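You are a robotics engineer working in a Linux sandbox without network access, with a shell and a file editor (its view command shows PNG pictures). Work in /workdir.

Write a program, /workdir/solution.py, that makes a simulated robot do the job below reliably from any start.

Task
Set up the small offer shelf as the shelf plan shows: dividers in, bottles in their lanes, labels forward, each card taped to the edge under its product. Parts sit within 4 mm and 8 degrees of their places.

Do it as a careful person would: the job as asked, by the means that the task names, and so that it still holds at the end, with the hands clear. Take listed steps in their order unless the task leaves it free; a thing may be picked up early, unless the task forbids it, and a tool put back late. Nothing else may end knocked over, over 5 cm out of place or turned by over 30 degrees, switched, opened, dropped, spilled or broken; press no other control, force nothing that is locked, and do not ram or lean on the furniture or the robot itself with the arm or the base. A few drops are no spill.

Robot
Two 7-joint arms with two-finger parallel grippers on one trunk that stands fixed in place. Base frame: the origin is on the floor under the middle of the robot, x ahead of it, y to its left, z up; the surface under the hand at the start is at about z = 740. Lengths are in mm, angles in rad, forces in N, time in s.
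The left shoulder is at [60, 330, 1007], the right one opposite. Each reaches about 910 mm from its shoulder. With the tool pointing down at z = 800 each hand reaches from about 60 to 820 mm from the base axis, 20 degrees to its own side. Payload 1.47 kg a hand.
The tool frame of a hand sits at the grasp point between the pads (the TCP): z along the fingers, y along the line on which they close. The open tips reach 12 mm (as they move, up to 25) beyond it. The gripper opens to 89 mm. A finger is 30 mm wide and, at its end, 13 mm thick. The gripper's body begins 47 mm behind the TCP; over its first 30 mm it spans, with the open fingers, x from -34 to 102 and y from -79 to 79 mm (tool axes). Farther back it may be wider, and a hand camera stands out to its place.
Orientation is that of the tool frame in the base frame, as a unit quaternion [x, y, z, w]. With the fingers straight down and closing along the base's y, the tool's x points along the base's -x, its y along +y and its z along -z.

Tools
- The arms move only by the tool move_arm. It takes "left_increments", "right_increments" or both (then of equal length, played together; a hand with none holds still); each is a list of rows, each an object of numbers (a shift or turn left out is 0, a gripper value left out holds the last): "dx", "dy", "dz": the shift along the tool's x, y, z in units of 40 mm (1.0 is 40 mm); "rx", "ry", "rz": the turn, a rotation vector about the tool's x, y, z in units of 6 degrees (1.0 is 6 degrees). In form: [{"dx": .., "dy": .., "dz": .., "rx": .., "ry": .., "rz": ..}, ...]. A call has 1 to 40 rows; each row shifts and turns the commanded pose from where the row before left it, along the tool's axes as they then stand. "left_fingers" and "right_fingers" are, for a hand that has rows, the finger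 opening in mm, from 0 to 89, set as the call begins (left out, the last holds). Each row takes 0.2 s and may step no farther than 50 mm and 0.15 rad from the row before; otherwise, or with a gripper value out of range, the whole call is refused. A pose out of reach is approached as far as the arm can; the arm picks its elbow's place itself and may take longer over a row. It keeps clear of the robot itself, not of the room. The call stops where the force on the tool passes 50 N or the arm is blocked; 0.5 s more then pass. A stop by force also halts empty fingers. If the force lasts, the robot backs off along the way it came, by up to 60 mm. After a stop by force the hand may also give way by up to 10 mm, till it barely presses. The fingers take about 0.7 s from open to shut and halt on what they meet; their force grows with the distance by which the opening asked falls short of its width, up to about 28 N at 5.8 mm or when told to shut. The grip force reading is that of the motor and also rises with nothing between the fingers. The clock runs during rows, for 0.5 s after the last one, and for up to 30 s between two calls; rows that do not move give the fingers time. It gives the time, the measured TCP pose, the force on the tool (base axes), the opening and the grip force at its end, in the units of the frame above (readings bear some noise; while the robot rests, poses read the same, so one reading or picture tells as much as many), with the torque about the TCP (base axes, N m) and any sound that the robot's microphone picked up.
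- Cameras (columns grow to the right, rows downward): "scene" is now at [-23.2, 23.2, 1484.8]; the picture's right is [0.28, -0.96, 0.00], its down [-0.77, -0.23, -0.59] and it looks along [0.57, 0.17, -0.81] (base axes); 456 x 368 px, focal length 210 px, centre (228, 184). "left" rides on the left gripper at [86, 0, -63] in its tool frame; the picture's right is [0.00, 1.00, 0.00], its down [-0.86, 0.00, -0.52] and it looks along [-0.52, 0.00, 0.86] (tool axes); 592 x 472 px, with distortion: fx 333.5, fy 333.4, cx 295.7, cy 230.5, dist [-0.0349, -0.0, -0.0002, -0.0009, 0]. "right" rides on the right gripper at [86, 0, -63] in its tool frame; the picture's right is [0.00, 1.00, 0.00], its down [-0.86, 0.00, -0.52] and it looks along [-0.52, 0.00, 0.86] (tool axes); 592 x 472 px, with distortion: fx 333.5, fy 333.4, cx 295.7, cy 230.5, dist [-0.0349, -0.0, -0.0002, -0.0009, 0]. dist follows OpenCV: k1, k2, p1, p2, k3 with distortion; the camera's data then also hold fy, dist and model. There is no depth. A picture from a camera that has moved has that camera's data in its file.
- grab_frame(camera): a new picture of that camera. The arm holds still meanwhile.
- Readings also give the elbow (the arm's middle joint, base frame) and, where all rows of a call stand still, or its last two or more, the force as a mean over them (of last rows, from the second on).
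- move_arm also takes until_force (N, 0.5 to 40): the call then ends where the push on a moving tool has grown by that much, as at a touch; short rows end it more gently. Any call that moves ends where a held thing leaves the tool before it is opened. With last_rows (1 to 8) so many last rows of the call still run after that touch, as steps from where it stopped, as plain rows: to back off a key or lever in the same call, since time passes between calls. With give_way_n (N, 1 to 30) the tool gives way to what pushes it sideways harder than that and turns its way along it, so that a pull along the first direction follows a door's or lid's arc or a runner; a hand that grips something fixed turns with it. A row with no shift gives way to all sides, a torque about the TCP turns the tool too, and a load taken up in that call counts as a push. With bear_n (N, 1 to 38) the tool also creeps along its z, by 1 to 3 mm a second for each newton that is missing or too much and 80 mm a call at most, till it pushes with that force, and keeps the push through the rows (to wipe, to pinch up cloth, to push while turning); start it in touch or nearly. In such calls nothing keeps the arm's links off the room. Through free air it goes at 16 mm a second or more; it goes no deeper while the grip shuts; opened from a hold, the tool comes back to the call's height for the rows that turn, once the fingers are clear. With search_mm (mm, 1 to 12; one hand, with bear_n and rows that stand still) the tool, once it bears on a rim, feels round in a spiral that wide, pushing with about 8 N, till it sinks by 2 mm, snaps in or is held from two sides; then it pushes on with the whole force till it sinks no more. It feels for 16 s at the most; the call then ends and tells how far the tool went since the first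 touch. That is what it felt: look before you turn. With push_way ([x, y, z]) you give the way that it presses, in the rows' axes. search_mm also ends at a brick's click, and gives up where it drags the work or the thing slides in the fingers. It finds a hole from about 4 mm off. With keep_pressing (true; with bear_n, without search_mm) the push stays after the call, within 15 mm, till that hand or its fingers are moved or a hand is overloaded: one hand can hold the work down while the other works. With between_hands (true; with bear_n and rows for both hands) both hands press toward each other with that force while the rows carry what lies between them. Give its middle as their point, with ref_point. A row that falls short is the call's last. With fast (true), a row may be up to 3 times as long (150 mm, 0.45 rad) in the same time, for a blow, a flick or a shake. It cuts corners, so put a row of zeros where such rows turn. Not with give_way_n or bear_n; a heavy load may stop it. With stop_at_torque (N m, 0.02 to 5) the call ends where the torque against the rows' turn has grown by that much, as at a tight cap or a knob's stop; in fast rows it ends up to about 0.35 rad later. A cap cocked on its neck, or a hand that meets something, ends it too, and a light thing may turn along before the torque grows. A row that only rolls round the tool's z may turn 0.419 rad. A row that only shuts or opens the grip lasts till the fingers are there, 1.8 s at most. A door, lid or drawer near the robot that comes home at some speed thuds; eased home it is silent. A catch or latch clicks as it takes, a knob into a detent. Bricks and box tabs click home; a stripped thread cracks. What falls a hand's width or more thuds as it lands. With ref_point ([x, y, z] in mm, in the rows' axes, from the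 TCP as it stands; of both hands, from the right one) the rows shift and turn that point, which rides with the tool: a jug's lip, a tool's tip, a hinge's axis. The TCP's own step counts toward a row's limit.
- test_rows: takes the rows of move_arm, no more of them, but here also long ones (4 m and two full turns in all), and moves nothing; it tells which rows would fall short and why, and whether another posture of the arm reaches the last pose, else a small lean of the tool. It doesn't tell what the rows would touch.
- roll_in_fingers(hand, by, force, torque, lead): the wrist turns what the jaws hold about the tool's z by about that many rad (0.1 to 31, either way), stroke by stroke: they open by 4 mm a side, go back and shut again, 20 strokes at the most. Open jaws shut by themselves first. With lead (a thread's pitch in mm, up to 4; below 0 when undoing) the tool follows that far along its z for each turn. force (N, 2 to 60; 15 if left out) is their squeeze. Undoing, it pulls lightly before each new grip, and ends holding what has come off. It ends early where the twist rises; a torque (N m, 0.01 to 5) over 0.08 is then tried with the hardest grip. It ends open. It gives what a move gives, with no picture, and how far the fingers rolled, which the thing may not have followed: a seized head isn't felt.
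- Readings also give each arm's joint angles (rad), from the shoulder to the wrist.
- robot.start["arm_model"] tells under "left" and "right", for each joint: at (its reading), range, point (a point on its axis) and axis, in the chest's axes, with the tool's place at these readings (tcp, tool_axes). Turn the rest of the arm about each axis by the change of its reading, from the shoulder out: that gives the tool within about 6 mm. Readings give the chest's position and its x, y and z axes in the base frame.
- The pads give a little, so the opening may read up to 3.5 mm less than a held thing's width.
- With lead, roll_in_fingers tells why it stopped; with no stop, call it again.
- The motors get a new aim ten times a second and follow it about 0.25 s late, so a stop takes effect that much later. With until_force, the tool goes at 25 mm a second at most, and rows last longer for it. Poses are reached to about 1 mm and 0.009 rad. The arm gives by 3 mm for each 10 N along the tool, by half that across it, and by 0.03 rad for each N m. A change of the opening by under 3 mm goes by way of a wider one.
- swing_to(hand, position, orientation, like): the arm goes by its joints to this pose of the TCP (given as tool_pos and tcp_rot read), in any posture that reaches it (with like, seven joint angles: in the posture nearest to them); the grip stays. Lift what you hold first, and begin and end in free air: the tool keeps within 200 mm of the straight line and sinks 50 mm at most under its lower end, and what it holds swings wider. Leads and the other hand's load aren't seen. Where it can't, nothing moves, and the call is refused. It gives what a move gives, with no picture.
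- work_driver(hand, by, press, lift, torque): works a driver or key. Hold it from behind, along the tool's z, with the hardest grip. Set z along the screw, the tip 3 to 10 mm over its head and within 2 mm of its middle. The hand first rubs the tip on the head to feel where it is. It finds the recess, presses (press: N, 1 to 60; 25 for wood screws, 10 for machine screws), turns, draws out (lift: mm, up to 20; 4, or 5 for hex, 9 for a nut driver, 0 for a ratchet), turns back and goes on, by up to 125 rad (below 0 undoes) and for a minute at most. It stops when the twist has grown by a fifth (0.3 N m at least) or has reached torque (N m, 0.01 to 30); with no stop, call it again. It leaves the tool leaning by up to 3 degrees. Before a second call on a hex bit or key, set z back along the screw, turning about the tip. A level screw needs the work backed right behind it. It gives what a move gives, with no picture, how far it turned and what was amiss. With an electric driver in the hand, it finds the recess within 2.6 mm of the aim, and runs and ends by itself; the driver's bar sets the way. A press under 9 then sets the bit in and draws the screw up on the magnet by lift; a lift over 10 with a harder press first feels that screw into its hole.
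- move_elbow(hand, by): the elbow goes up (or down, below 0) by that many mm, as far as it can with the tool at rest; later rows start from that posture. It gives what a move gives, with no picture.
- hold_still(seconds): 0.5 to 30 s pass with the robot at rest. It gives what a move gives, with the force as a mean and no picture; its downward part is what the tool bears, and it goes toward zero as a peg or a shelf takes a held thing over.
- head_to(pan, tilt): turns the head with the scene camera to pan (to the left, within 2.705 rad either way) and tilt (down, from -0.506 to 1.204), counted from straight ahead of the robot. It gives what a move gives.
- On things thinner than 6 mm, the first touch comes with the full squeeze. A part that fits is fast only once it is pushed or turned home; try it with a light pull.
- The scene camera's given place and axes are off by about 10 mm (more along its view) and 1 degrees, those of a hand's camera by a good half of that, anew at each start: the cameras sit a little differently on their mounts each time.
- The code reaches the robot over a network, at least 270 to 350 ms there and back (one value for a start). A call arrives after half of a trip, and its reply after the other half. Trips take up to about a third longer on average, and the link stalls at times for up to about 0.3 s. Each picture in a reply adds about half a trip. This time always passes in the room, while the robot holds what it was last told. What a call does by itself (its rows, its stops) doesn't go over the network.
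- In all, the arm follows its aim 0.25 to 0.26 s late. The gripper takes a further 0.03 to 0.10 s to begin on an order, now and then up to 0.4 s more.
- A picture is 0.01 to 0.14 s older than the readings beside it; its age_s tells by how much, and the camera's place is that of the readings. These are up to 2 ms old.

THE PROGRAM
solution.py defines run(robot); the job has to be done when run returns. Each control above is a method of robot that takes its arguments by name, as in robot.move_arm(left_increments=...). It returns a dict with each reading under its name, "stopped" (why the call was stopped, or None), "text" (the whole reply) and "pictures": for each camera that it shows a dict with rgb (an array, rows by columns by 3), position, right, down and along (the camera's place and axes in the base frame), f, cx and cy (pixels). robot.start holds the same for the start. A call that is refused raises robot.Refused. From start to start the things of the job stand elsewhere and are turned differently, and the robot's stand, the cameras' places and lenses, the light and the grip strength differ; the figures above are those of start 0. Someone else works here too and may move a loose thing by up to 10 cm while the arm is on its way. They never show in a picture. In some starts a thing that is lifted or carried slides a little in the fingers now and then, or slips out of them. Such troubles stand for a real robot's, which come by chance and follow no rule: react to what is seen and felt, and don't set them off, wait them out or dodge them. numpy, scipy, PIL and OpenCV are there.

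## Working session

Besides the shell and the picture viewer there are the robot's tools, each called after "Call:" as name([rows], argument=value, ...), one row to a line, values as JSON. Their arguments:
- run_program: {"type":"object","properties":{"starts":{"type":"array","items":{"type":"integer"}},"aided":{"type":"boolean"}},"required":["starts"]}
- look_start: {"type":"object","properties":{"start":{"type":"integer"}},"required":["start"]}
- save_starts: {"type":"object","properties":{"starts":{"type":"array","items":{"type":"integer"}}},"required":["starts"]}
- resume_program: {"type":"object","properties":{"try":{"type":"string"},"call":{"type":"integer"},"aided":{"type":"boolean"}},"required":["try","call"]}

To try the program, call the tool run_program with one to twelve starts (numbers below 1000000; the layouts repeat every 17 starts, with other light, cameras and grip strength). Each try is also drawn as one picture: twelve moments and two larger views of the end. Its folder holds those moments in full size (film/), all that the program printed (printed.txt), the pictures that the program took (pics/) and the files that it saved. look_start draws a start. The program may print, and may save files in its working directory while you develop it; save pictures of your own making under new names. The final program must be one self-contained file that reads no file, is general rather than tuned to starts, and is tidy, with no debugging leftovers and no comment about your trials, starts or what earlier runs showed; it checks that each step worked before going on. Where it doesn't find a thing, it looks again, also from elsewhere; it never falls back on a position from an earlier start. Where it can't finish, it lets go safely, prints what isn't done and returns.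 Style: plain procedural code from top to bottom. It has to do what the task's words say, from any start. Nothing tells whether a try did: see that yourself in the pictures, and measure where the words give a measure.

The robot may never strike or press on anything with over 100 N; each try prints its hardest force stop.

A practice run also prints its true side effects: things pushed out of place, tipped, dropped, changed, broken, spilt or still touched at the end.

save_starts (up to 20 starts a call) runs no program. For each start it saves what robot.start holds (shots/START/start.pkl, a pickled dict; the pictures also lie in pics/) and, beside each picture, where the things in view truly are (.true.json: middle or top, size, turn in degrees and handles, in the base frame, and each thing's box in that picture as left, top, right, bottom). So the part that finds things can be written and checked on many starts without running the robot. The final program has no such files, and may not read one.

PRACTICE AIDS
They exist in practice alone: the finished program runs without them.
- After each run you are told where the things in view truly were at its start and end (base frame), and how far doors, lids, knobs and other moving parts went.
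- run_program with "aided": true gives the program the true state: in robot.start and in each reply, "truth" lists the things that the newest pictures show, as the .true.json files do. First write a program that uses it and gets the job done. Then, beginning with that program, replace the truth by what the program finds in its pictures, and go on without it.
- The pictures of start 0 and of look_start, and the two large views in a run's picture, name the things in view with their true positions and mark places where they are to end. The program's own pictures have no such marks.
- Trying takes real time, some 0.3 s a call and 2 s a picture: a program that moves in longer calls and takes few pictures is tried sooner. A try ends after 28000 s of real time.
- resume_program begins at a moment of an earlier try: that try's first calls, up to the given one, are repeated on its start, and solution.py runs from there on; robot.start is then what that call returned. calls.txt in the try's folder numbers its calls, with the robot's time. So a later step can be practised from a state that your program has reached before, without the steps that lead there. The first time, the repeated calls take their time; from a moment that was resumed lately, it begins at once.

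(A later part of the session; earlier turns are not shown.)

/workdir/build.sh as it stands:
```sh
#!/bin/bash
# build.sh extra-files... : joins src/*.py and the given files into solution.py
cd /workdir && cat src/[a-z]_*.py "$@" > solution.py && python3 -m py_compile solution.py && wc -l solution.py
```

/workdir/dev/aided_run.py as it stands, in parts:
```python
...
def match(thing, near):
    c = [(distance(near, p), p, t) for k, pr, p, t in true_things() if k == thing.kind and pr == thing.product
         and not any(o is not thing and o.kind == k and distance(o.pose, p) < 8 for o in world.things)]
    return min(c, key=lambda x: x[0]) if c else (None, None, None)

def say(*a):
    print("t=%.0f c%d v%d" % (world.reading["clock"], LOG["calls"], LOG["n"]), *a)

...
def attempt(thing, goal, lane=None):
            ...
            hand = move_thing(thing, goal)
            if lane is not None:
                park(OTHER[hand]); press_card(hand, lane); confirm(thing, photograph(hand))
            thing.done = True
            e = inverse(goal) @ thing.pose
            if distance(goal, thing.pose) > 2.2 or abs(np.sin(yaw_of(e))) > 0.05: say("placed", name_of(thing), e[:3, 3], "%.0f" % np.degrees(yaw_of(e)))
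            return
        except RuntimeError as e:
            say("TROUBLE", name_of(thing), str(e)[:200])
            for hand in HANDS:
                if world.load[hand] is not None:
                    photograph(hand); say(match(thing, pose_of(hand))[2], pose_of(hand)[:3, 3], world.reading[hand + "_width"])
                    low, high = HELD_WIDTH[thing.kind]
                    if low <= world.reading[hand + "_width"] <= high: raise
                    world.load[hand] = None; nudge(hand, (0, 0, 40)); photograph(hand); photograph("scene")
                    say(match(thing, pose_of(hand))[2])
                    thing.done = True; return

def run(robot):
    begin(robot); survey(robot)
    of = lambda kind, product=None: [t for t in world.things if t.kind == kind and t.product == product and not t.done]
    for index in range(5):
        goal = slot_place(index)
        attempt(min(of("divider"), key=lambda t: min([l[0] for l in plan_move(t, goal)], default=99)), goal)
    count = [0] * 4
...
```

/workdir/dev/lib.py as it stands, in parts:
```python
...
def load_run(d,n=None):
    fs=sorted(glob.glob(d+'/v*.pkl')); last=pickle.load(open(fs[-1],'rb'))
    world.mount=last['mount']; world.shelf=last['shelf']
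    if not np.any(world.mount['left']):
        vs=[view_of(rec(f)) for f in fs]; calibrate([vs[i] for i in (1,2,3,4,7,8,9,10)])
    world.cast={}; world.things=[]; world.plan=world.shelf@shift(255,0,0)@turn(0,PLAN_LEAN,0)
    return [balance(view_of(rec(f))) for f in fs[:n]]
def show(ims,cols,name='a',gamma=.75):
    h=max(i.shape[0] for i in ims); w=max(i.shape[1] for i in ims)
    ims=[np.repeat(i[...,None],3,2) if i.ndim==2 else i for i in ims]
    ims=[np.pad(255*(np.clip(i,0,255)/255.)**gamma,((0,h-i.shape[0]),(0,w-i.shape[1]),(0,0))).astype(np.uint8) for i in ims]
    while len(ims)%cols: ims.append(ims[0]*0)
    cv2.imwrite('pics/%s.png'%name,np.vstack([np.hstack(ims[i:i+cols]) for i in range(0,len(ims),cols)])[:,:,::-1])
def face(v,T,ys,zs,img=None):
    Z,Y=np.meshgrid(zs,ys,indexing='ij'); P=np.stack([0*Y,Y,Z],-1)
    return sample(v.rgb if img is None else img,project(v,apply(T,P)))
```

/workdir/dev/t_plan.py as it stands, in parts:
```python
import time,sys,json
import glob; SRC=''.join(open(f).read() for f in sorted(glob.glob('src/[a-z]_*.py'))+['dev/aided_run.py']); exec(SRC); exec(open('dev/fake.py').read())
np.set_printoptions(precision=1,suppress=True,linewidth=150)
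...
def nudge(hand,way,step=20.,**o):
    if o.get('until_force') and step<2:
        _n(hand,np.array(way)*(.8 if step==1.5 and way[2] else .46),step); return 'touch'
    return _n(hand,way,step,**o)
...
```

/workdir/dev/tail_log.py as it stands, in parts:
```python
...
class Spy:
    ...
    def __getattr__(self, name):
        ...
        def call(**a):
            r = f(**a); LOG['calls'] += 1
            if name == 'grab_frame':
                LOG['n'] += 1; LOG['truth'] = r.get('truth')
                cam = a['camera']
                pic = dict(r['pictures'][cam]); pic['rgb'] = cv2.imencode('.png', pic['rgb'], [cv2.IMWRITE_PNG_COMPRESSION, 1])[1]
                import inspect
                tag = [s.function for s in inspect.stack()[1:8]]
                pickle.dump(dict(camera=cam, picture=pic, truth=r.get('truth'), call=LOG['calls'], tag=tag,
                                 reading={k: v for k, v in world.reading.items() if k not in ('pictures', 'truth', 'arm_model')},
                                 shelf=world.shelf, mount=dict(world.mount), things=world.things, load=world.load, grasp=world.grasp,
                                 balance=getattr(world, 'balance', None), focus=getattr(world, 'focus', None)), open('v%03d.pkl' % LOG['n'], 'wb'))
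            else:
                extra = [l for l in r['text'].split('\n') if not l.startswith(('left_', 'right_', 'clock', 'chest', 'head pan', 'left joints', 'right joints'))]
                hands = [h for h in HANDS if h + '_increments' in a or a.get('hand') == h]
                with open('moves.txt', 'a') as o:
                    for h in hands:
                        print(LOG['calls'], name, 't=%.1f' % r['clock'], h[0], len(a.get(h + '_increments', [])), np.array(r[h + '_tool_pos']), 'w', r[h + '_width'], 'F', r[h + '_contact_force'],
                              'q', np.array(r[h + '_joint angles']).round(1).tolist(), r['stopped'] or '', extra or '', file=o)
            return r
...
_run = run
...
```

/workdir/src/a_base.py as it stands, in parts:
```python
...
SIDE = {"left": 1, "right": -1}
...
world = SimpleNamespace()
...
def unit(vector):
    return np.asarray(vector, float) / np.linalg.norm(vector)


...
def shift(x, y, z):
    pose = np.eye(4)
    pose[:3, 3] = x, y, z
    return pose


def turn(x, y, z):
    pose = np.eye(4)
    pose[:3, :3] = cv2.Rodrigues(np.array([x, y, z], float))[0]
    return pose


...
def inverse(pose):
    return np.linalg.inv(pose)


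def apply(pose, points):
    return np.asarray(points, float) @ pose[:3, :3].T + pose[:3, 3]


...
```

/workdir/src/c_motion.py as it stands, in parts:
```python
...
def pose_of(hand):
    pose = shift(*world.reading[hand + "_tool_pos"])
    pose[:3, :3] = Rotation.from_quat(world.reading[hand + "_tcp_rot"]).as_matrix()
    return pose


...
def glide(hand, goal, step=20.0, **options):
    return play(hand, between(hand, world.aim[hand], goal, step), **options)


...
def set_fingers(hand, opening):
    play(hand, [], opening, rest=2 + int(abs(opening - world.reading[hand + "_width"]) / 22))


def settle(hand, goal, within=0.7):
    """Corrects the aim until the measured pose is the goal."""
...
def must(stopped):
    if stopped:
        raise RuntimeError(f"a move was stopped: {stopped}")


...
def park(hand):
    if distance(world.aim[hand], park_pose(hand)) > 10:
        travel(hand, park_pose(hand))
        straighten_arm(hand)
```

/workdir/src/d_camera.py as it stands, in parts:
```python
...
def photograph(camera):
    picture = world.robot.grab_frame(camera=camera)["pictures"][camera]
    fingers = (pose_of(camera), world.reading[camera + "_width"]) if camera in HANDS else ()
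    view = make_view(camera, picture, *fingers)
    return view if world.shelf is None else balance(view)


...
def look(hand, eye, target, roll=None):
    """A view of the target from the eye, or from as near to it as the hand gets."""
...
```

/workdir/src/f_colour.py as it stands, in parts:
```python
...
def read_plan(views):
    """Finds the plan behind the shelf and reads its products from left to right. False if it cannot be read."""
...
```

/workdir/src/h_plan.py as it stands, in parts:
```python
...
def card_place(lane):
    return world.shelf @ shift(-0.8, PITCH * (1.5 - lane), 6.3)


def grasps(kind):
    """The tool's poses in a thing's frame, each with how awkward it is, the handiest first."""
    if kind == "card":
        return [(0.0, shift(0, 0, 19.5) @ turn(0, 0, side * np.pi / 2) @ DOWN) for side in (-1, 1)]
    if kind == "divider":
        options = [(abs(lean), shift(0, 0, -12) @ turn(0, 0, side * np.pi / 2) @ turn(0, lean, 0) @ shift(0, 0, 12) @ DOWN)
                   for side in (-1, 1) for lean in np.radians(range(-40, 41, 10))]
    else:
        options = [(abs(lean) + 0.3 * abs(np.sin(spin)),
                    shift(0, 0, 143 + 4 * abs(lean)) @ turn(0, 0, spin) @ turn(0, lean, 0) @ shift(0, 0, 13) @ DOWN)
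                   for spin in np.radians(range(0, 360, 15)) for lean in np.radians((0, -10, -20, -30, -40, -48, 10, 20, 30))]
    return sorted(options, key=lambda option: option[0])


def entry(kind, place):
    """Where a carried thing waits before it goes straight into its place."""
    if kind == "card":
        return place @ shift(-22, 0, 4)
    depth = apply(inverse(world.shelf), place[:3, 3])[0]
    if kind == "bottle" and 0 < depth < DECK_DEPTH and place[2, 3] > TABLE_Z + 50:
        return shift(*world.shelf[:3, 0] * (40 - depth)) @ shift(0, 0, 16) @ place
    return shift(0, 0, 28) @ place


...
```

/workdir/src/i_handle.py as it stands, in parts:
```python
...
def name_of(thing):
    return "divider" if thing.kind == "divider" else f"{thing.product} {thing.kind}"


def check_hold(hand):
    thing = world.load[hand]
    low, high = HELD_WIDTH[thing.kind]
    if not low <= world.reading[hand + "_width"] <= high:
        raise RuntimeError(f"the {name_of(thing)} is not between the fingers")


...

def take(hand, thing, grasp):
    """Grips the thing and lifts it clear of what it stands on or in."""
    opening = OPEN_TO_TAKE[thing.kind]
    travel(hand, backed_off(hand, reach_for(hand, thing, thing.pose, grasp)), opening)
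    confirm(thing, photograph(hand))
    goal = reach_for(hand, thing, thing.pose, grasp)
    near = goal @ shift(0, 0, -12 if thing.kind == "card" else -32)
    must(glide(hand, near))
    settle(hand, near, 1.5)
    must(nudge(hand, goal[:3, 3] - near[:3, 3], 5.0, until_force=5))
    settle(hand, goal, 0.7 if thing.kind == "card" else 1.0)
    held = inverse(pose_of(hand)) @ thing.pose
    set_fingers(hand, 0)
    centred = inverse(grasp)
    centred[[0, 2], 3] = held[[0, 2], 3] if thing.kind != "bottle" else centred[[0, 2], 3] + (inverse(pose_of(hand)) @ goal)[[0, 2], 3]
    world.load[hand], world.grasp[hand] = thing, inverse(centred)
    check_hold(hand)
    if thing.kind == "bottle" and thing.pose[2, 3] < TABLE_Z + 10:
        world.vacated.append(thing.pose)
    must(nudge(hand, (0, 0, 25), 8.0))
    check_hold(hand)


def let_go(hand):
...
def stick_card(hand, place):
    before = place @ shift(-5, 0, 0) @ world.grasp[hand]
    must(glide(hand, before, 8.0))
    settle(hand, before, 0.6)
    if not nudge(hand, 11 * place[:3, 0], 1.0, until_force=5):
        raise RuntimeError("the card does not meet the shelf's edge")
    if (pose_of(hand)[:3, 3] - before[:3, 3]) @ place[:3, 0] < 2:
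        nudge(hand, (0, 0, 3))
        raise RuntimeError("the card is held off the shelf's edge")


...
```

Call:
run_program(starts=[0,1,4], aided=true)

```text
start 0: the program ran to its end; ended at 978 s after 401 calls; force stops 0; side effects: none; picture: runs/015_start0/film.png
truly, at the start (base frame, mm): shelf divider middle [344.0, -190.0, 775.0], turned -5.0 degrees; shelf divider middle [393.0, -194.0, 775.0], turned -5.0 degrees; shelf divider middle [443.0, -199.0, 775.0], turned -5.0 degrees; shelf divider middle [493.0, -203.0, 775.0], turned -5.0 degrees; shelf divider middle [543.0, -207.0, 775.0], turned -5.0 degrees; small floor wash bottle middle [776.0, 468.0, 816.0], turned -133.0 degrees; small floor wash bottle middle [654.0, 454.0, 816.0], turned 163.0 degrees; small surface cleaner bottle middle [698.0, 539.0, 816.0], turned -15.0 degrees; small surface cleaner bottle middle [431.0, 301.0, 816.0], turned -151.0 degrees; small bath cleaner bottle middle [664.0, 173.0, 816.0], turned 113.0 degrees; small bath cleaner bottle middle [501.0, 426.0, 816.0], turned 168.0 degrees; small toilet gel bottle middle [419.0, 544.0, 816.0], turned 44.0 degrees; small toilet gel bottle middle [530.0, 536.0, 816.0], turned -27.0 degrees; floor wash card middle [321.0, 88.0, 778.0], turned -92.0 degrees; surface cleaner card middle [328.0, 311.0, 778.0], turned -92.0 degrees; bath cleaner card middle [317.0, -24.0, 778.0], turned -92.0 degrees
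truly, at the end (base frame, mm): shelf divider middle [550.0, 142.0, 860.0], turned 90.0 degrees; shelf divider middle [548.0, 250.0, 860.0], turned 90.0 degrees; shelf divider middle [548.0, 358.0, 860.0], turned 90.0 degrees; shelf divider middle [550.0, 34.0, 860.0], turned 90.0 degrees; shelf divider middle [550.0, -74.0, 860.0], turned 90.0 degrees; small floor wash bottle middle [549.0, 302.0, 921.0], turned -90.0 degrees; small floor wash bottle middle [593.0, 302.0, 921.0], turned -90.0 degrees; small surface cleaner bottle middle [549.0, 196.0, 921.0], turned -89.0 degrees; small surface cleaner bottle middle [592.0, 196.0, 921.0], turned -89.0 degrees; small bath cleaner bottle middle [594.0, 87.0, 921.0], turned -90.0 degrees; small bath cleaner bottle middle [549.0, 87.0, 921.0], turned -89.0 degrees; small toilet gel bottle middle [592.0, -21.0, 921.0], turned -90.0 degrees; small toilet gel bottle middle [549.0, -23.0, 921.0], turned -90.0 degrees; floor wash card middle [469.0, 304.0, 819.0], turned -90.0 degrees; surface cleaner card middle [469.0, 196.0, 819.0], turned -90.0 degrees; bath cleaner card middle [470.0, 87.0, 818.0], turned -90.0 degrees
t=94 c32 v13 cal 0.92 [471.28 140.8  844.19] 16
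t=94 c32 v13 True [281.  24.   0.] 6.109192432133407 True
[dev] real 1102 s, cpu 33 s, calls 401, pictures 82, clock 977

start 1: the program crashed; ended at 887 s after 377 calls; force stops 0; side effects: offer card bath is still touched; picture: runs/015_start1/film.png
truly, at the start (base frame, mm): shelf divider middle [445.0, -400.0, 775.0], turned 4.0 degrees; shelf divider middle [495.0, -397.0, 775.0], turned 4.0 degrees; shelf divider middle [545.0, -394.0, 775.0], turned 4.0 degrees; shelf divider middle [595.0, -391.0, 775.0], turned 4.0 degrees; shelf divider middle [645.0, -388.0, 775.0], turned 4.0 degrees; small floor wash bottle middle [364.0, 212.0, 816.0], turned -143.0 degrees; small floor wash bottle middle [736.0, 375.0, 816.0], turned -62.0 degrees; small surface cleaner bottle middle [438.0, 293.0, 816.0], turned 36.0 degrees; small surface cleaner bottle middle [392.0, -19.0, 816.0], turned 139.0 degrees; small bath cleaner bottle middle [651.0, 268.0, 816.0], turned -141.0 degrees; small bath cleaner bottle middle [314.0, 299.0, 816.0], turned -54.0 degrees; small toilet gel bottle middle [554.0, 333.0, 816.0], turned 147.0 degrees; small toilet gel bottle middle [625.0, 170.0, 816.0], turned 23.0 degrees; floor wash card middle [279.0, -187.0, 778.0], turned -95.0 degrees; surface cleaner card middle [300.0, 36.0, 778.0], turned -95.0 degrees; bath cleaner card middle [268.0, -299.0, 778.0], turned -95.0 degrees
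truly, at the end (base frame, mm): shelf divider middle [498.0, -224.0, 860.0], turned 90.0 degrees; shelf divider middle [498.0, -116.0, 860.0], turned 90.0 degrees; shelf divider middle [499.0, 100.0, 860.0], turned 90.0 degrees; shelf divider middle [498.0, -8.0, 860.0], turned 90.0 degrees; shelf divider middle [497.0, 208.0, 860.0], turned 90.0 degrees; small floor wash bottle middle [543.0, 153.0, 921.0], turned -90.0 degrees; small floor wash bottle middle [497.0, 151.0, 921.0], turned -90.0 degrees; small surface cleaner bottle middle [498.0, 46.0, 921.0], turned -90.0 degrees; small surface cleaner bottle middle [539.0, 45.0, 921.0], turned -90.0 degrees; small bath cleaner bottle middle [497.0, -63.0, 921.0], turned -90.0 degrees; small bath cleaner bottle middle [539.0, -63.0, 921.0], turned -90.0 degrees; small toilet gel bottle middle [495.0, -172.0, 921.0], turned -90.0 degrees; small toilet gel bottle middle [541.0, -170.0, 921.0], turned -90.0 degrees; floor wash card middle [419.0, 153.0, 819.0], turned -90.0 degrees; surface cleaner card middle [419.0, 45.0, 819.0], turned -90.0 degrees; bath cleaner card middle [411.0, -63.0, 820.0], turned -90.0 degrees
t=99 c35 v13 cal 0.80 [419.83  -8.38 844.63] 16
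t=99 c35 v13 True [260. -90.   0.] 2.951671511243123 True
t=377 c163 v36 placed toilet gel bottle [-1.69 -1.55  0.  ] 0
t=587 c257 v56 DIFF floor wash bottle [ 1.79 -0.07 -0.37] 0 0 [543.0, 153.0, 921.0]
t=627 c274 v60 placed floor wash bottle [ 0.04 -2.55  0.  ] 0
t=834 c353 v73 DIFF bath cleaner card [1.99 0.17 0.  ] 0 89 [270.0, -299.0, 778.0]
t=850 c357 v74 DIFF bath cleaner card [-0.  0.  0.] 0 89 [270.0, -299.0, 778.0]
t=887 c376 v76 TROUBLE bath cleaner card the card is held off the shelf's edge
t=887 c377 v77 {'name': 'bath cleaner card', 'centre': [411.0, -63.0, 820.0], 'size': [90.0, 64.0, 1.0], 'yaw': -90.0, 'tilt': 89, 'foot_top_z': [788.0, 852.0]} [411.4 -63.3 872.2] 0.8
[dev] real 1061 s, cpu 36 s, calls 377, pictures 77, clock 887
Traceback (most recent call last):
  File "solution.py", line 1217, in run
    _run(Spy(robot))
    ~~~~^^^^^^^^^^^^
  File "solution.py", line 1175, in run
    attempt(thing, card_place(lane), lane)
    ~~~~~~~^^^^^^^^^^^^^^^^^^^^^^^^^^^^^^^
  File "solution.py", line 1142, in attempt
    hand = move_thing(thing, goal)
  File "solution.py", line 1025, in move_thing
    {"bottle": stand_bottle, "divider": insert_divider, "card": stick_card}[thing.kind](hand, place)
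    ~~~~~~~~~~~~~~~~~~~~~~~~~~~~~~~~~~~~~~~~~~~~~~~~~~~~~~~~~~~~~~~~~~~~~~~~~~~~~~~~~~~^^^^^^^^^^^^^
  File "solution.py", line 997, in stick_card
    raise RuntimeError("the card is held off the shelf's edge")
RuntimeError: the card is held off the shelf's edge

start 4: the program ran to its end; ended at 944 s after 396 calls; force stops 0; side effects: none; picture: runs/015_start4/film.png
truly, at the start (base frame, mm): shelf divider middle [508.0, -390.0, 775.0], turned 5.0 degrees; shelf divider middle [558.0, -385.0, 775.0], turned 5.0 degrees; shelf divider middle [607.0, -380.0, 775.0], turned 5.0 degrees; shelf divider middle [657.0, -376.0, 775.0], turned 5.0 degrees; shelf divider middle [707.0, -371.0, 775.0], turned 5.0 degrees; small floor wash bottle middle [584.0, 305.0, 816.0], turned -96.0 degrees; small floor wash bottle middle [547.0, 408.0, 816.0], turned 169.0 degrees; small surface cleaner bottle middle [798.0, 199.0, 816.0], turned 13.0 degrees; small surface cleaner bottle middle [881.0, 236.0, 816.0], turned -125.0 degrees; small bath cleaner bottle middle [539.0, 104.0, 816.0], turned -28.0 degrees; small bath cleaner bottle middle [511.0, 330.0, 816.0], turned 108.0 degrees; small toilet gel bottle middle [427.0, 313.0, 816.0], turned 35.0 degrees; small toilet gel bottle middle [870.0, 351.0, 816.0], turned -64.0 degrees; floor wash card middle [454.0, -61.0, 778.0], turned -91.0 degrees; surface cleaner card middle [460.0, 163.0, 778.0], turned -91.0 degrees; bath cleaner card middle [451.0, -173.0, 778.0], turned -91.0 degrees
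truly, at the end (base frame, mm): shelf divider middle [649.0, 208.0, 860.0], turned 90.0 degrees; shelf divider middle [648.0, -224.0, 860.0], turned 90.0 degrees; shelf divider middle [649.0, -116.0, 860.0], turned 90.0 degrees; shelf divider middle [649.0, -8.0, 860.0], turned 90.0 degrees; shelf divider middle [649.0, 100.0, 860.0], turned 90.0 degrees; small floor wash bottle middle [647.0, 151.0, 921.0], turned -89.0 degrees; small floor wash bottle middle [693.0, 153.0, 921.0], turned -90.0 degrees; small surface cleaner bottle middle [693.0, 45.0, 921.0], turned -89.0 degrees; small surface cleaner bottle middle [648.0, 45.0, 921.0], turned -90.0 degrees; small bath cleaner bottle middle [648.0, -63.0, 921.0], turned -91.0 degrees; small bath cleaner bottle middle [693.0, -63.0, 921.0], turned -90.0 degrees; small toilet gel bottle middle [692.0, -173.0, 921.0], turned -90.0 degrees; small toilet gel bottle middle [647.0, -170.0, 921.0], turned -90.0 degrees; floor wash card middle [570.0, 153.0, 819.0], turned -90.0 degrees; surface cleaner card middle [569.0, 45.0, 818.0], turned -90.0 degrees; bath cleaner card middle [569.0, -62.0, 819.0], turned -90.0 degrees
t=96 c33 v13 cal 0.83 [570.74  -9.22 844.5 ] 16
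t=96 c33 v13 True [ 254. -129.    0.] 16.464306464224684 True
t=208 c81 v21 SLID divider [-0.5   0.03  2.4 ] -0 0
[dev] real 1112 s, cpu 33 s, calls 396, pictures 82, clock 944
```

View /workdir/runs/015_start0/film.png

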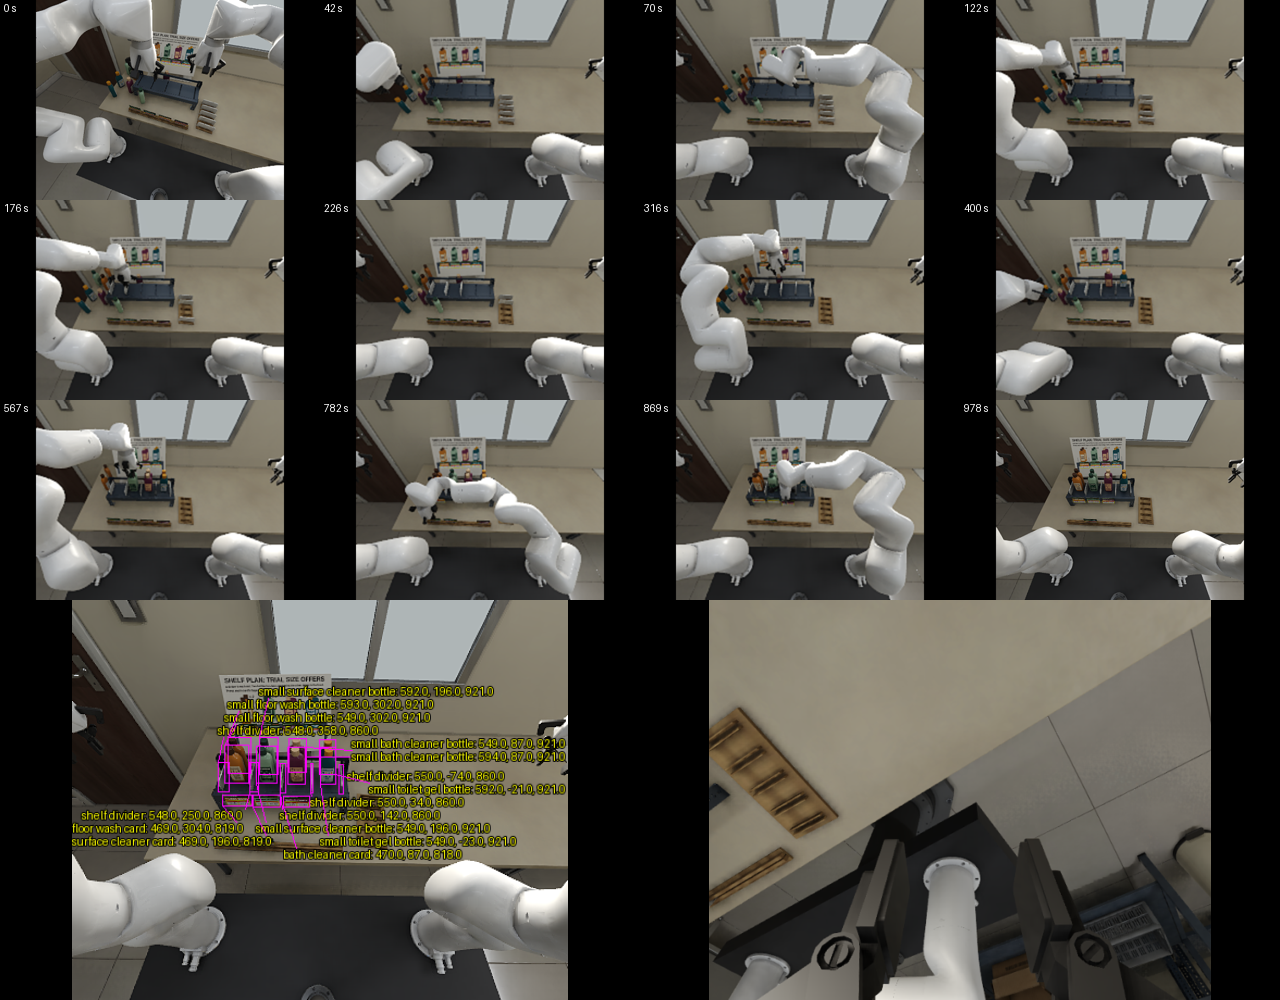

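```bash
cd /workdir && cat /tmp/plan_all.txt | cut -c1-260; ls runs/015_start0 runs/015_start0/film | head -120 | tr '\n' ' '; tail -22 runs/015_start1/moves.txt | cut -c1-200; du -sh runs/015_start0
```

```text
0 rows 2959 calls 272 sw 11 pics 88 21.6 [290.  27.]  Ld0 Ld0 Ld0 Rd0 Rd0 Lb0 Lb10 Lb0 Lb0 Lb0 Lb0 Lb0 Lb19 Lc0 Rc0 Rc0 Rc0
1 rows 2981 calls 274 sw 10 pics 88 27.8 [260. -96.]  Rd10 Rd0 Rd0 Rd0 Rd0 Lb10 Lb0 Lb10 Lb0 Lb0 Lb0 Lb0 Lb10 Lc0 Rc0 Lc0 Lc0
2 rows 2864 calls 278 sw 12 pics 87 42.8 [290. -36.] the right hand finds no free way Rd10 Rd0 Rd0 Rd0 Rd0 Rb0 Rb0 Rb0 Lb40 Lb29 Lb19 Lb19 Lb29 Rb10 Lc0 Rc0 Rc0 Rc0
3 rows 2979 calls 278 sw 14 pics 88 28.6 [278. -72.]  Ld10 Rd10 Rd0 Rd0 Rd0 Lb0 Lb0 Lb10 Rb0 Lb0 Lb0 Lb0 Lb19 Lc0 Rc0 Lc0 Lc0
4 rows 2930 calls 275 sw 11 pics 88 29.2 [ 260. -120.]  Rd40 Rd19 Rd0 Rd0 Rd0 Lb29 Lb40 Rb19 Lb40 Lb29 Rb10 Lb10 Lb0 Lc0 Lc0 Lc0 Rc0
5 rows 3114 calls 282 sw 11 pics 88 39.3 [317. -27.]  Rd0 Rd0 Rd0 Rd0 Rd10 Rb0 Rb10 Lb19 Rb0 Lb0 Lb0 Lb0 Lb0 Lc0 Lc0 Lc0 Rc0
6 rows 3087 calls 280 sw 10 pics 88 22.0 [293.   6.]  Rd19 Rd0 Rd0 Rd0 Rd0 Lb0 Rb19 Lb10 Rb0 Lb0 Lb0 Lb10 Lb19 Lc0 Lc0 Rc0 Rc0
7 rows 3132 calls 289 sw 12 pics 91 30.8 [299. -51.]  Rd10 Rd0 Rd0 Rd0 Rd0 Rb10 Rb0 Rb0 Rb10 Lb19 Rb0 Lb0 Lb0 Lb0 Lc0 Rc0 Rc0 Rc0
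8 rows 789 calls 72 sw 4 pics 29 6.3 [260.  12.] 'no way is found to move the bath cleaner bottle[ 168.4  164.7 -104.4]' Rd10 Rd0 Rd0 Rd0 Rd0
9 rows 2521 calls 237 sw 8 pics 77 33.2 [299.  -6.] 'the left hand finds no free way[ -0.7 -54.    6.3]' Rd10 Rd0 Rd0 Rd0 Rd0 Lb0 Rb0 Lb19 Lb10 Lb0 Rb0 Lb0 Lb0 Lc0 Rc0 Lc0
10 rows 2539 calls 231 sw 12 pics 73 21.2 [ 266. -120.] 'no way is found to move the bath cleaner card[-134.5 -154.8  -34.4]' Rd0 Rd0 Rd0 Rd0 Rd0 Lb10 Rb0 Rb0 Rb0 Lb29 Lb10 Rb0 Lb0 Lc0 Rc0
FAKE out of reach left [339.5 243.  896.2] 113.30433993386225 [-0.1 -1.   1.   3.1  1.1  0.5 -0.2]
11 rows 2170 calls 203 sw 8 pics 65 26.7 [296.  48.] 'a move was stopped: out of reach[ -0.7 162.    6.3]' Ld10 Rd10 Rd0 Rd0 Rd10 Lb0 Lb0 Lb0 Lb0 Lb0 Lb0 Lb0 Lb0 Lc0
12 rows 2904 calls 272 sw 9 pics 88 27.4 [293.  -6.]  Rd10 Rd0 Rd0 Rd0 Rd0 Lb0 Lb10 Lb10 Lb10 Lb0 Lb0 Lb0 Lb10 Rc0 Rc0 Rc0 Rc0
13 rows 832 calls 74 sw 4 pics 29 57.5 [293.  21.] 'no way is found to move the toilet gel bottle[ 254.   188.  -104.4]' Ld0 Ld0 Ld0 Rd0 Rd0
14 rows 3080 calls 291 sw 11 pics 91 37.1 [284.  33.]  Rd0 Rd0 Rd0 Rd0 Rd0 Lb0 Rb0 Lb0 Rb0 Rb0 Rb0 Lb0 Lb0 Lb0 Rc0 Rc0 Rc0 Rc0
15 rows 2848 calls 275 sw 14 pics 88 21.7 [260. -93.]  Rd19 Rd0 Rd0 Rd0 Rd0 Lb29 Lb19 Lb19 Lb10 Rb10 Lb0 Lb0 Rb19 Rc0 Rc0 Rc0 Rc0
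16 rows 2875 calls 266 sw 6 pics 88 28.8 [305.  57.]  Ld19 Rd19 Rd10 Rd0 Rd0 Lb10 Lb0 Lb29 Lb10 Lb0 Lb19 Lb0 Lb19 Lc0 Lc0 Lc0 Lc0
runs/015_start0: calls.txt film film.png moves.txt pics printed.txt solution.py v001.pkl v002.pkl v003.pkl v004.pkl v005.pkl v006.pkl v007.pkl v008.pkl v009.pkl v010.pkl v011.pkl v012.pkl v013.pkl v014.pkl v015.pkl v016.pkl v017.pkl v018.pkl v019.pkl v020.pkl v021.pkl v022.pkl v023.pkl v024.pkl v025.pkl v026.pkl v027.pkl v028.pkl v029.pkl v030.pkl v031.pkl v032.pkl v033.pkl v034.pkl v035.pkl v036.pkl v037.pkl v038.pkl v039.pkl v040.pkl v041.pkl v042.pkl v043.pkl v044.pkl v045.pkl v046.pkl v047.pkl v048.pkl v049.pkl v050.pkl v051.pkl v052.pkl v053.pkl v054.pkl v055.pkl v056.pkl v057.pkl v058.pkl v059.pkl v060.pkl v061.pkl v062.pkl v063.pkl v064.pkl v065.pkl v066.pkl v067.pkl v068.pkl v069.pkl v070.pkl v071.pkl v072.pkl v073.pkl v074.pkl v075.pkl v076.pkl v077.pkl v078.pkl v079.pkl v080.pkl v081.pkl v082.pkl  runs/015_start0/film: 00_0s.png 01_42s.png 02_70s.png 03_122s.png 04_176s.png 05_226s.png 06_316s.png 07_400s.png 08_567s.png 09_782s.png 10_869s.png 11_978s.png 350 move_arm t=826.3 r 6 [341.7  44.9 896.3] w 46.1 F [0.0, -0.3, 0.0] q [0.8, -0.0, 0.3, 2.4, -0.9, 0.7, 1.8]  
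352 move_arm t=834.0 r 31 [ 242.5 -200.4  871.8] w 46.1 F [0.7, -0.1, 0.2] q [0.9, -0.1, 0.1, 2.6, -0.4, 1.4, -1.4]  
354 move_arm t=842.2 r 34 [ 374.7 -562.7 1127.2] w 46.1 F [-0.5, 0.2, -0.6] q [-0.1, -0.3, -0.5, 1.9, -0.1, 1.6, 0.1]  
355 swing_to t=843.9 r 0 [ 374.8 -563.  1127.4] w 46.1 F [-0.5, 0.1, 0.6] q [-0.6, -0.3, -0.0, 1.9, -0.0, 1.5, -0.0]  
356 move_arm t=849.6 l 24 [ 269.  -298.   881.8] w 24.0 F [-0.3, -0.1, 0.0] q [0.9, 0.9, 0.7, 1.2, -0.5, 1.3, -0.2]  
358 move_arm t=852.0 l 5 [ 267.3 -298.2  838.6] w 24.0 F [-0.3, 0.2, -0.6] q [0.9, 0.9, 0.6, 1.2, -0.5, 1.2, -0.1]  
359 move_arm t=853.4 l 3 [ 269.4 -299.1  841.9] w 24.0 F [-0.1, -0.3, -0.5] q [0.9, 0.9, 0.6, 1.2, -0.5, 1.2, -0.2]  
360 move_arm t=855.3 l 5 [ 270.1 -299.9  829.8] w 24.0 F [-0.1, -0.1, 0.7] q [0.9, 0.9, 0.6, 1.2, -0.5, 1.2, -0.1]  
361 move_arm t=856.6 l 3 [ 270.3 -298.9  829.7] w 24.0 F [-0.3, -0.3, -0.4] q [0.9, 0.9, 0.6, 1.2, -0.5, 1.2, -0.1]  
362 move_arm t=858.2 l 3 [ 270.1 -298.9  829.7] w 0.8 F [0.3, 0.6, -0.2] q [0.9, 0.9, 0.6, 1.2, -0.5, 1.2, -0.1]  
363 move_arm t=860.3 l 6 [ 269.7 -298.1  853.5] w 0.8 F [0.4, 0.4, -0.1] q [0.8, 0.9, 0.7, 1.2, -0.6, 1.2, -0.1]  
364 move_arm t=863.6 l 12 [396.6 -62.9 872.6] w 0.8 F [-1.2, -0.3, -0.3] q [0.1, 0.4, 0.8, 2.0, -0.3, 0.9, -0.5]  
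366 move_arm t=872.6 r 38 [ 262.1 -112.2  970.2] w 46.1 F [0.3, 0.0, -0.1] q [0.8, -1.0, 0.1, 2.9, -0.1, 0.9, -2.5]  
368 move_arm t=875.0 l 5 [409.3 -62.9 868.5] w 0.8 F [-6.9, 2.1, 2.3] q [0.2, 0.4, 0.8, 1.9, -0.3, 0.9, -0.5]  
369 move_arm t=876.4 l 3 [409.6 -62.8 868.6] w 0.8 F [-13.5, 4.1, 0.3] q [0.2, 0.4, 0.8, 1.9, -0.3, 0.9, -0.5]  
370 move_arm t=877.8 l 3 [409.9 -63.  868.4] w 0.8 F [-14.5, 0.1, -2.8] q [0.1, 0.4, 0.8, 1.9, -0.3, 0.9, -0.5]  
371 move_arm t=879.2 l 3 [410.1 -63.  868.4] w 0.8 F [-20.7, 2.7, -4.3] q [0.1, 0.4, 0.8, 1.9, -0.3, 0.9, -0.5]  
372 move_arm t=880.7 l 3 [410.  -63.  868.3] w 0.8 F [-23.7, 0.5, -5.1] q [0.2, 0.4, 0.8, 1.9, -0.3, 0.9, -0.5]  
373 move_arm t=882.1 l 3 [410.2 -63.  868.4] w 0.8 F [-23.8, 0.5, -8.1] q [0.1, 0.4, 0.8, 1.9, -0.3, 0.9, -0.5]  
374 move_arm t=883.6 l 3 [410.6 -62.9 868.3] w 0.8 F [-25.4, -2.1, -9.4] q [0.1, 0.4, 0.8, 1.9, -0.3, 0.9, -0.5]  
375 move_arm t=885.5 l 14 [409.5 -63.1 868.2] w 0.8 F [-3.3, 1.2, 1.3] q [0.2, 0.4, 0.8, 1.9, -0.3, 0.9, -0.5] stopped in row 5 (left hand): the force on the tool changed by as much as was asked; the 
376 move_arm t=886.9 l 3 [411.4 -63.3 872.2] w 0.8 F [-0.7, 0.2, 0.0] q [0.2, 0.4, 0.8, 1.9, -0.3, 1.0, -0.5]  
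57M	runs/015_start0
```

```bash
cd /workdir && cat > /tmp/t.py <<'E'
exec(open('/workdir/dev/lib.py').read())
vs=load_run('runs/015_start1')
ims=[vs[i].rgb for i in (74,75,76)]
ims.append(cv2.imread(sorted(glob.glob('runs/015_start1/film/*'))[-1])[:,:,::-1].astype(np.float32))
show(ims,2,'a')
vs=load_run('runs/015_start0',13)
read_plan([vs[i] for i in (1,2,3,4,7,8,9,10)])
o=[face(vs[i],world.plan,np.arange(215,-215,-.5),np.arange(275,-35,-.5)) for i in (4,10)]
show(o,1,'b',1)
E
python3 /tmp/t.py
```

```text
(no output)
```

View /workdir/pics/a.png

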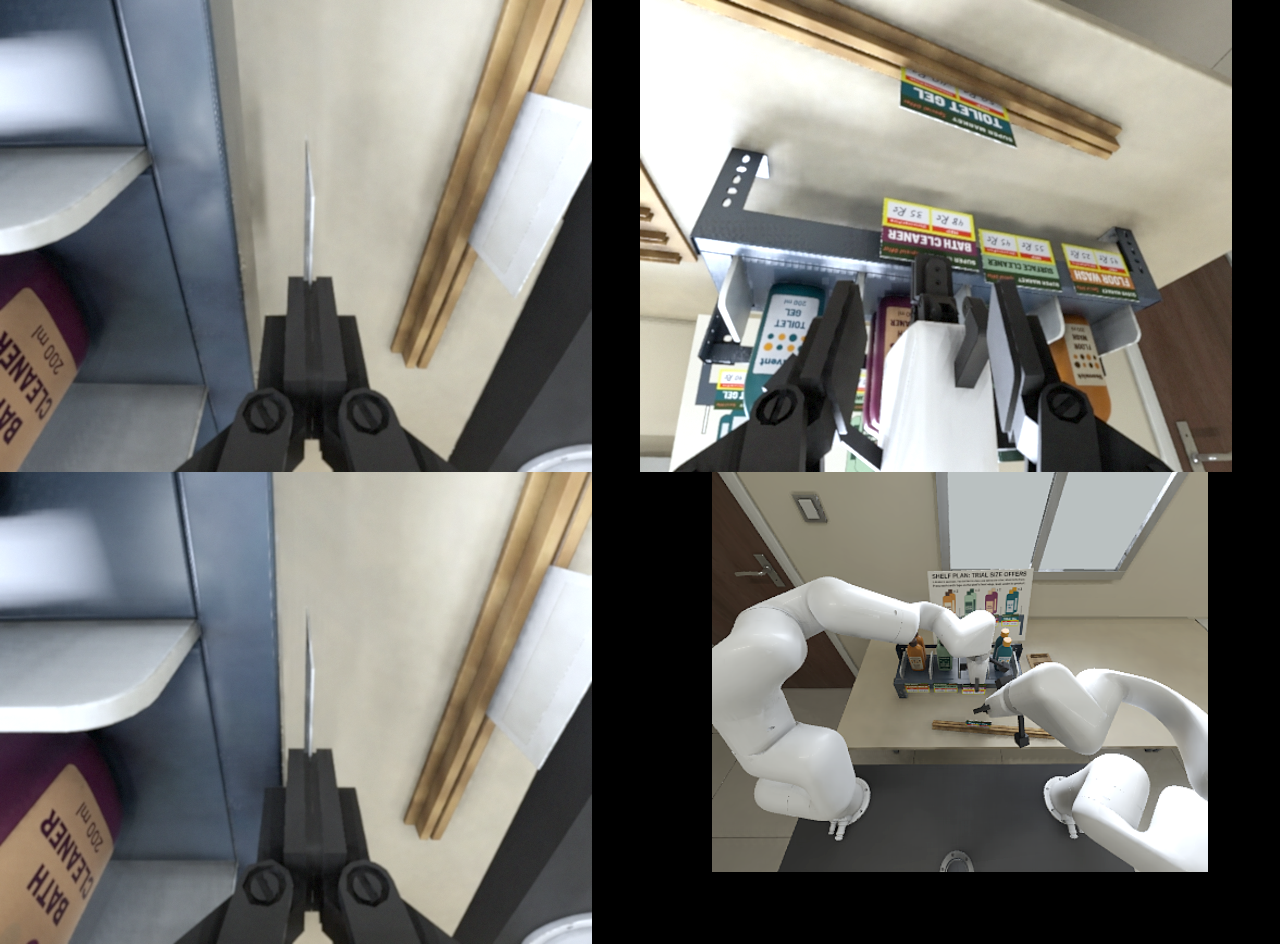

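View /workdir/pics/b.png

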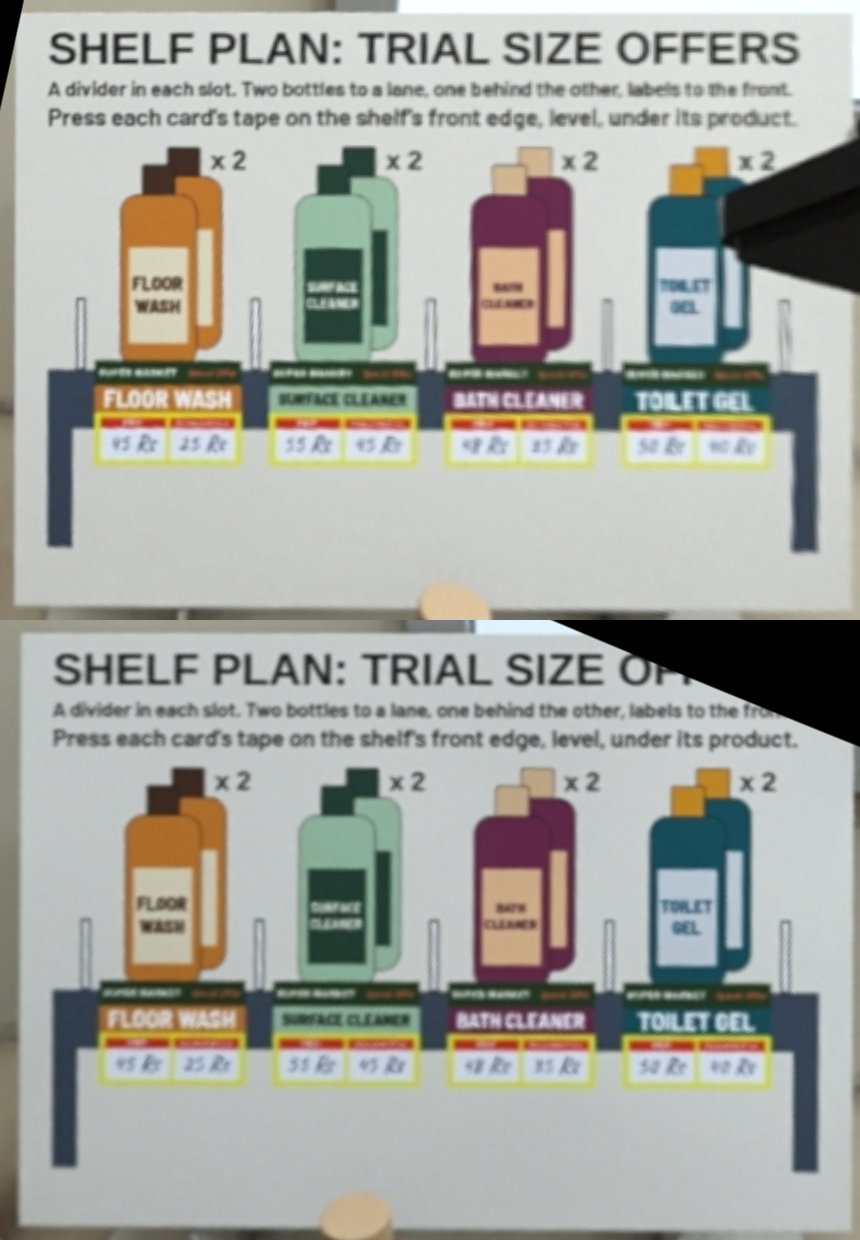

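```bash
cd /workdir && python3 - <<'E'
s=open('src/i_handle.py').read()
old=s[s.index("    held = inverse(pose_of(hand)) @ thing.pose\n"):s.index("    check_hold(hand)\n    if thing.kind == \"bottle\" and")]
s=s.replace(old,"""    set_fingers(hand, 0)
    world.load[hand], world.grasp[hand] = thing, inverse(squared(thing, inverse(pose_of(hand)) @ thing.pose))
""")
s=s.replace('''def take(hand, thing, grasp):''','''def squared(thing, held):
    """The thing's pose in the tool's frame once the pads have centred it and set it square to them."""
    if thing.kind == "bottle":
        axis, pivot = np.cross(held[:3, 2], unit(held[:3, 2] * (1, 0, 1))), apply(held, (0, 0, 143))
    else:
        axis, pivot = np.cross(held[:3, 0], (0, np.sign(held[1, 0]), 0)), held[:3, 3]
    return shift(pivot[0], 0, pivot[2]) @ turn(*axis) @ shift(*-pivot) @ held


def take(hand, thing, grasp):''')
s=s.replace('''    before = place @ shift(-5, 0, 0) @ world.grasp[hand]
    must(glide(hand, before, 8.0))
    settle(hand, before, 0.6)
''','''    before = place @ shift(-5, 0, 0) @ world.grasp[hand]
    must(glide(hand, shift(0, 0, 7) @ before, 8.0))
    settle(hand, shift(0, 0, 4) @ before, 1.2)
    settle(hand, before, 0.6)
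''')
s=s.replace('''    must(nudge(hand, (0, 0, 25), 8.0))
    check_hold(hand)
''','''    must(nudge(hand, (0, 0, 25), 8.0))
    check_hold(hand)
    photograph(hand)
''')
open('src/i_handle.py','w').write(s)
s=open('src/h_plan.py').read()
s=s.replace("PITCH * (1.5 - lane), 6.3)","PITCH * (1.5 - lane), 6.8)").replace("shift(0, 0, 19.5)","shift(0, 0, 19.8)").replace("return place @ shift(-22, 0, 4)","return place @ shift(-24, 0, 8)")
open('src/h_plan.py','w').write(s)
s=open('dev/aided_run.py').read()
s=s.replace('''                    if low <= world.reading[hand + "_width"] <= high: raise
                    world.load[hand] = None; nudge(hand, (0, 0, 40)); photograph(hand); photograph("scene")
                    say(match(thing, pose_of(hand))[2])
                    thing.done = True; return
''','''                    if low <= world.reading[hand + "_width"] <= high: raise
                    world.load[hand] = None; nudge(hand, (0, 0, 40)); photograph(hand); park(hand); photograph("scene")
                    d, p, t = match(thing, thing.pose); say("FELL", t)
                    if p is not None:
                        thing.pose = p
                        c = np.array(t["centre"])
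                        try:
                            look(hand, c + (-60, 0, 330), c); look(hand, c + (-150, SIDE[hand] * 100, 250), c)
                        except RuntimeError: pass
                    thing.done = True; return
''')
s=s.replace("say(\"TROUBLE\", name_of(thing), str(e)[:200])\n","say(\"TROUBLE\", name_of(thing), str(e)[:200])\n            if str(e).startswith('no way'): thing.done = True; return\n")
open('dev/aided_run.py','w').write(s)
s=open('dev/tail_log.py').read()
s=s.replace("balance=getattr(world, 'balance', None)","plan=getattr(world, 'plan', None)")
s=s.replace('''        _run(Spy(robot))
    finally:''','''        _run(Spy(robot))
    except RuntimeError as e:
        import traceback
        print('CRASH', str(e)[:150], [f.name for f in traceback.extract_tb(e.__traceback__)][2:])
        pickle.dump({k: v for k, v in vars(world).items() if k != 'robot'}, open('crash.pkl', 'wb'))
    finally:''')
open('dev/tail_log.py','w').write(s)
E
./build.sh dev/aided_run.py dev/tail_log.py
```

```text
1238 solution.py
```

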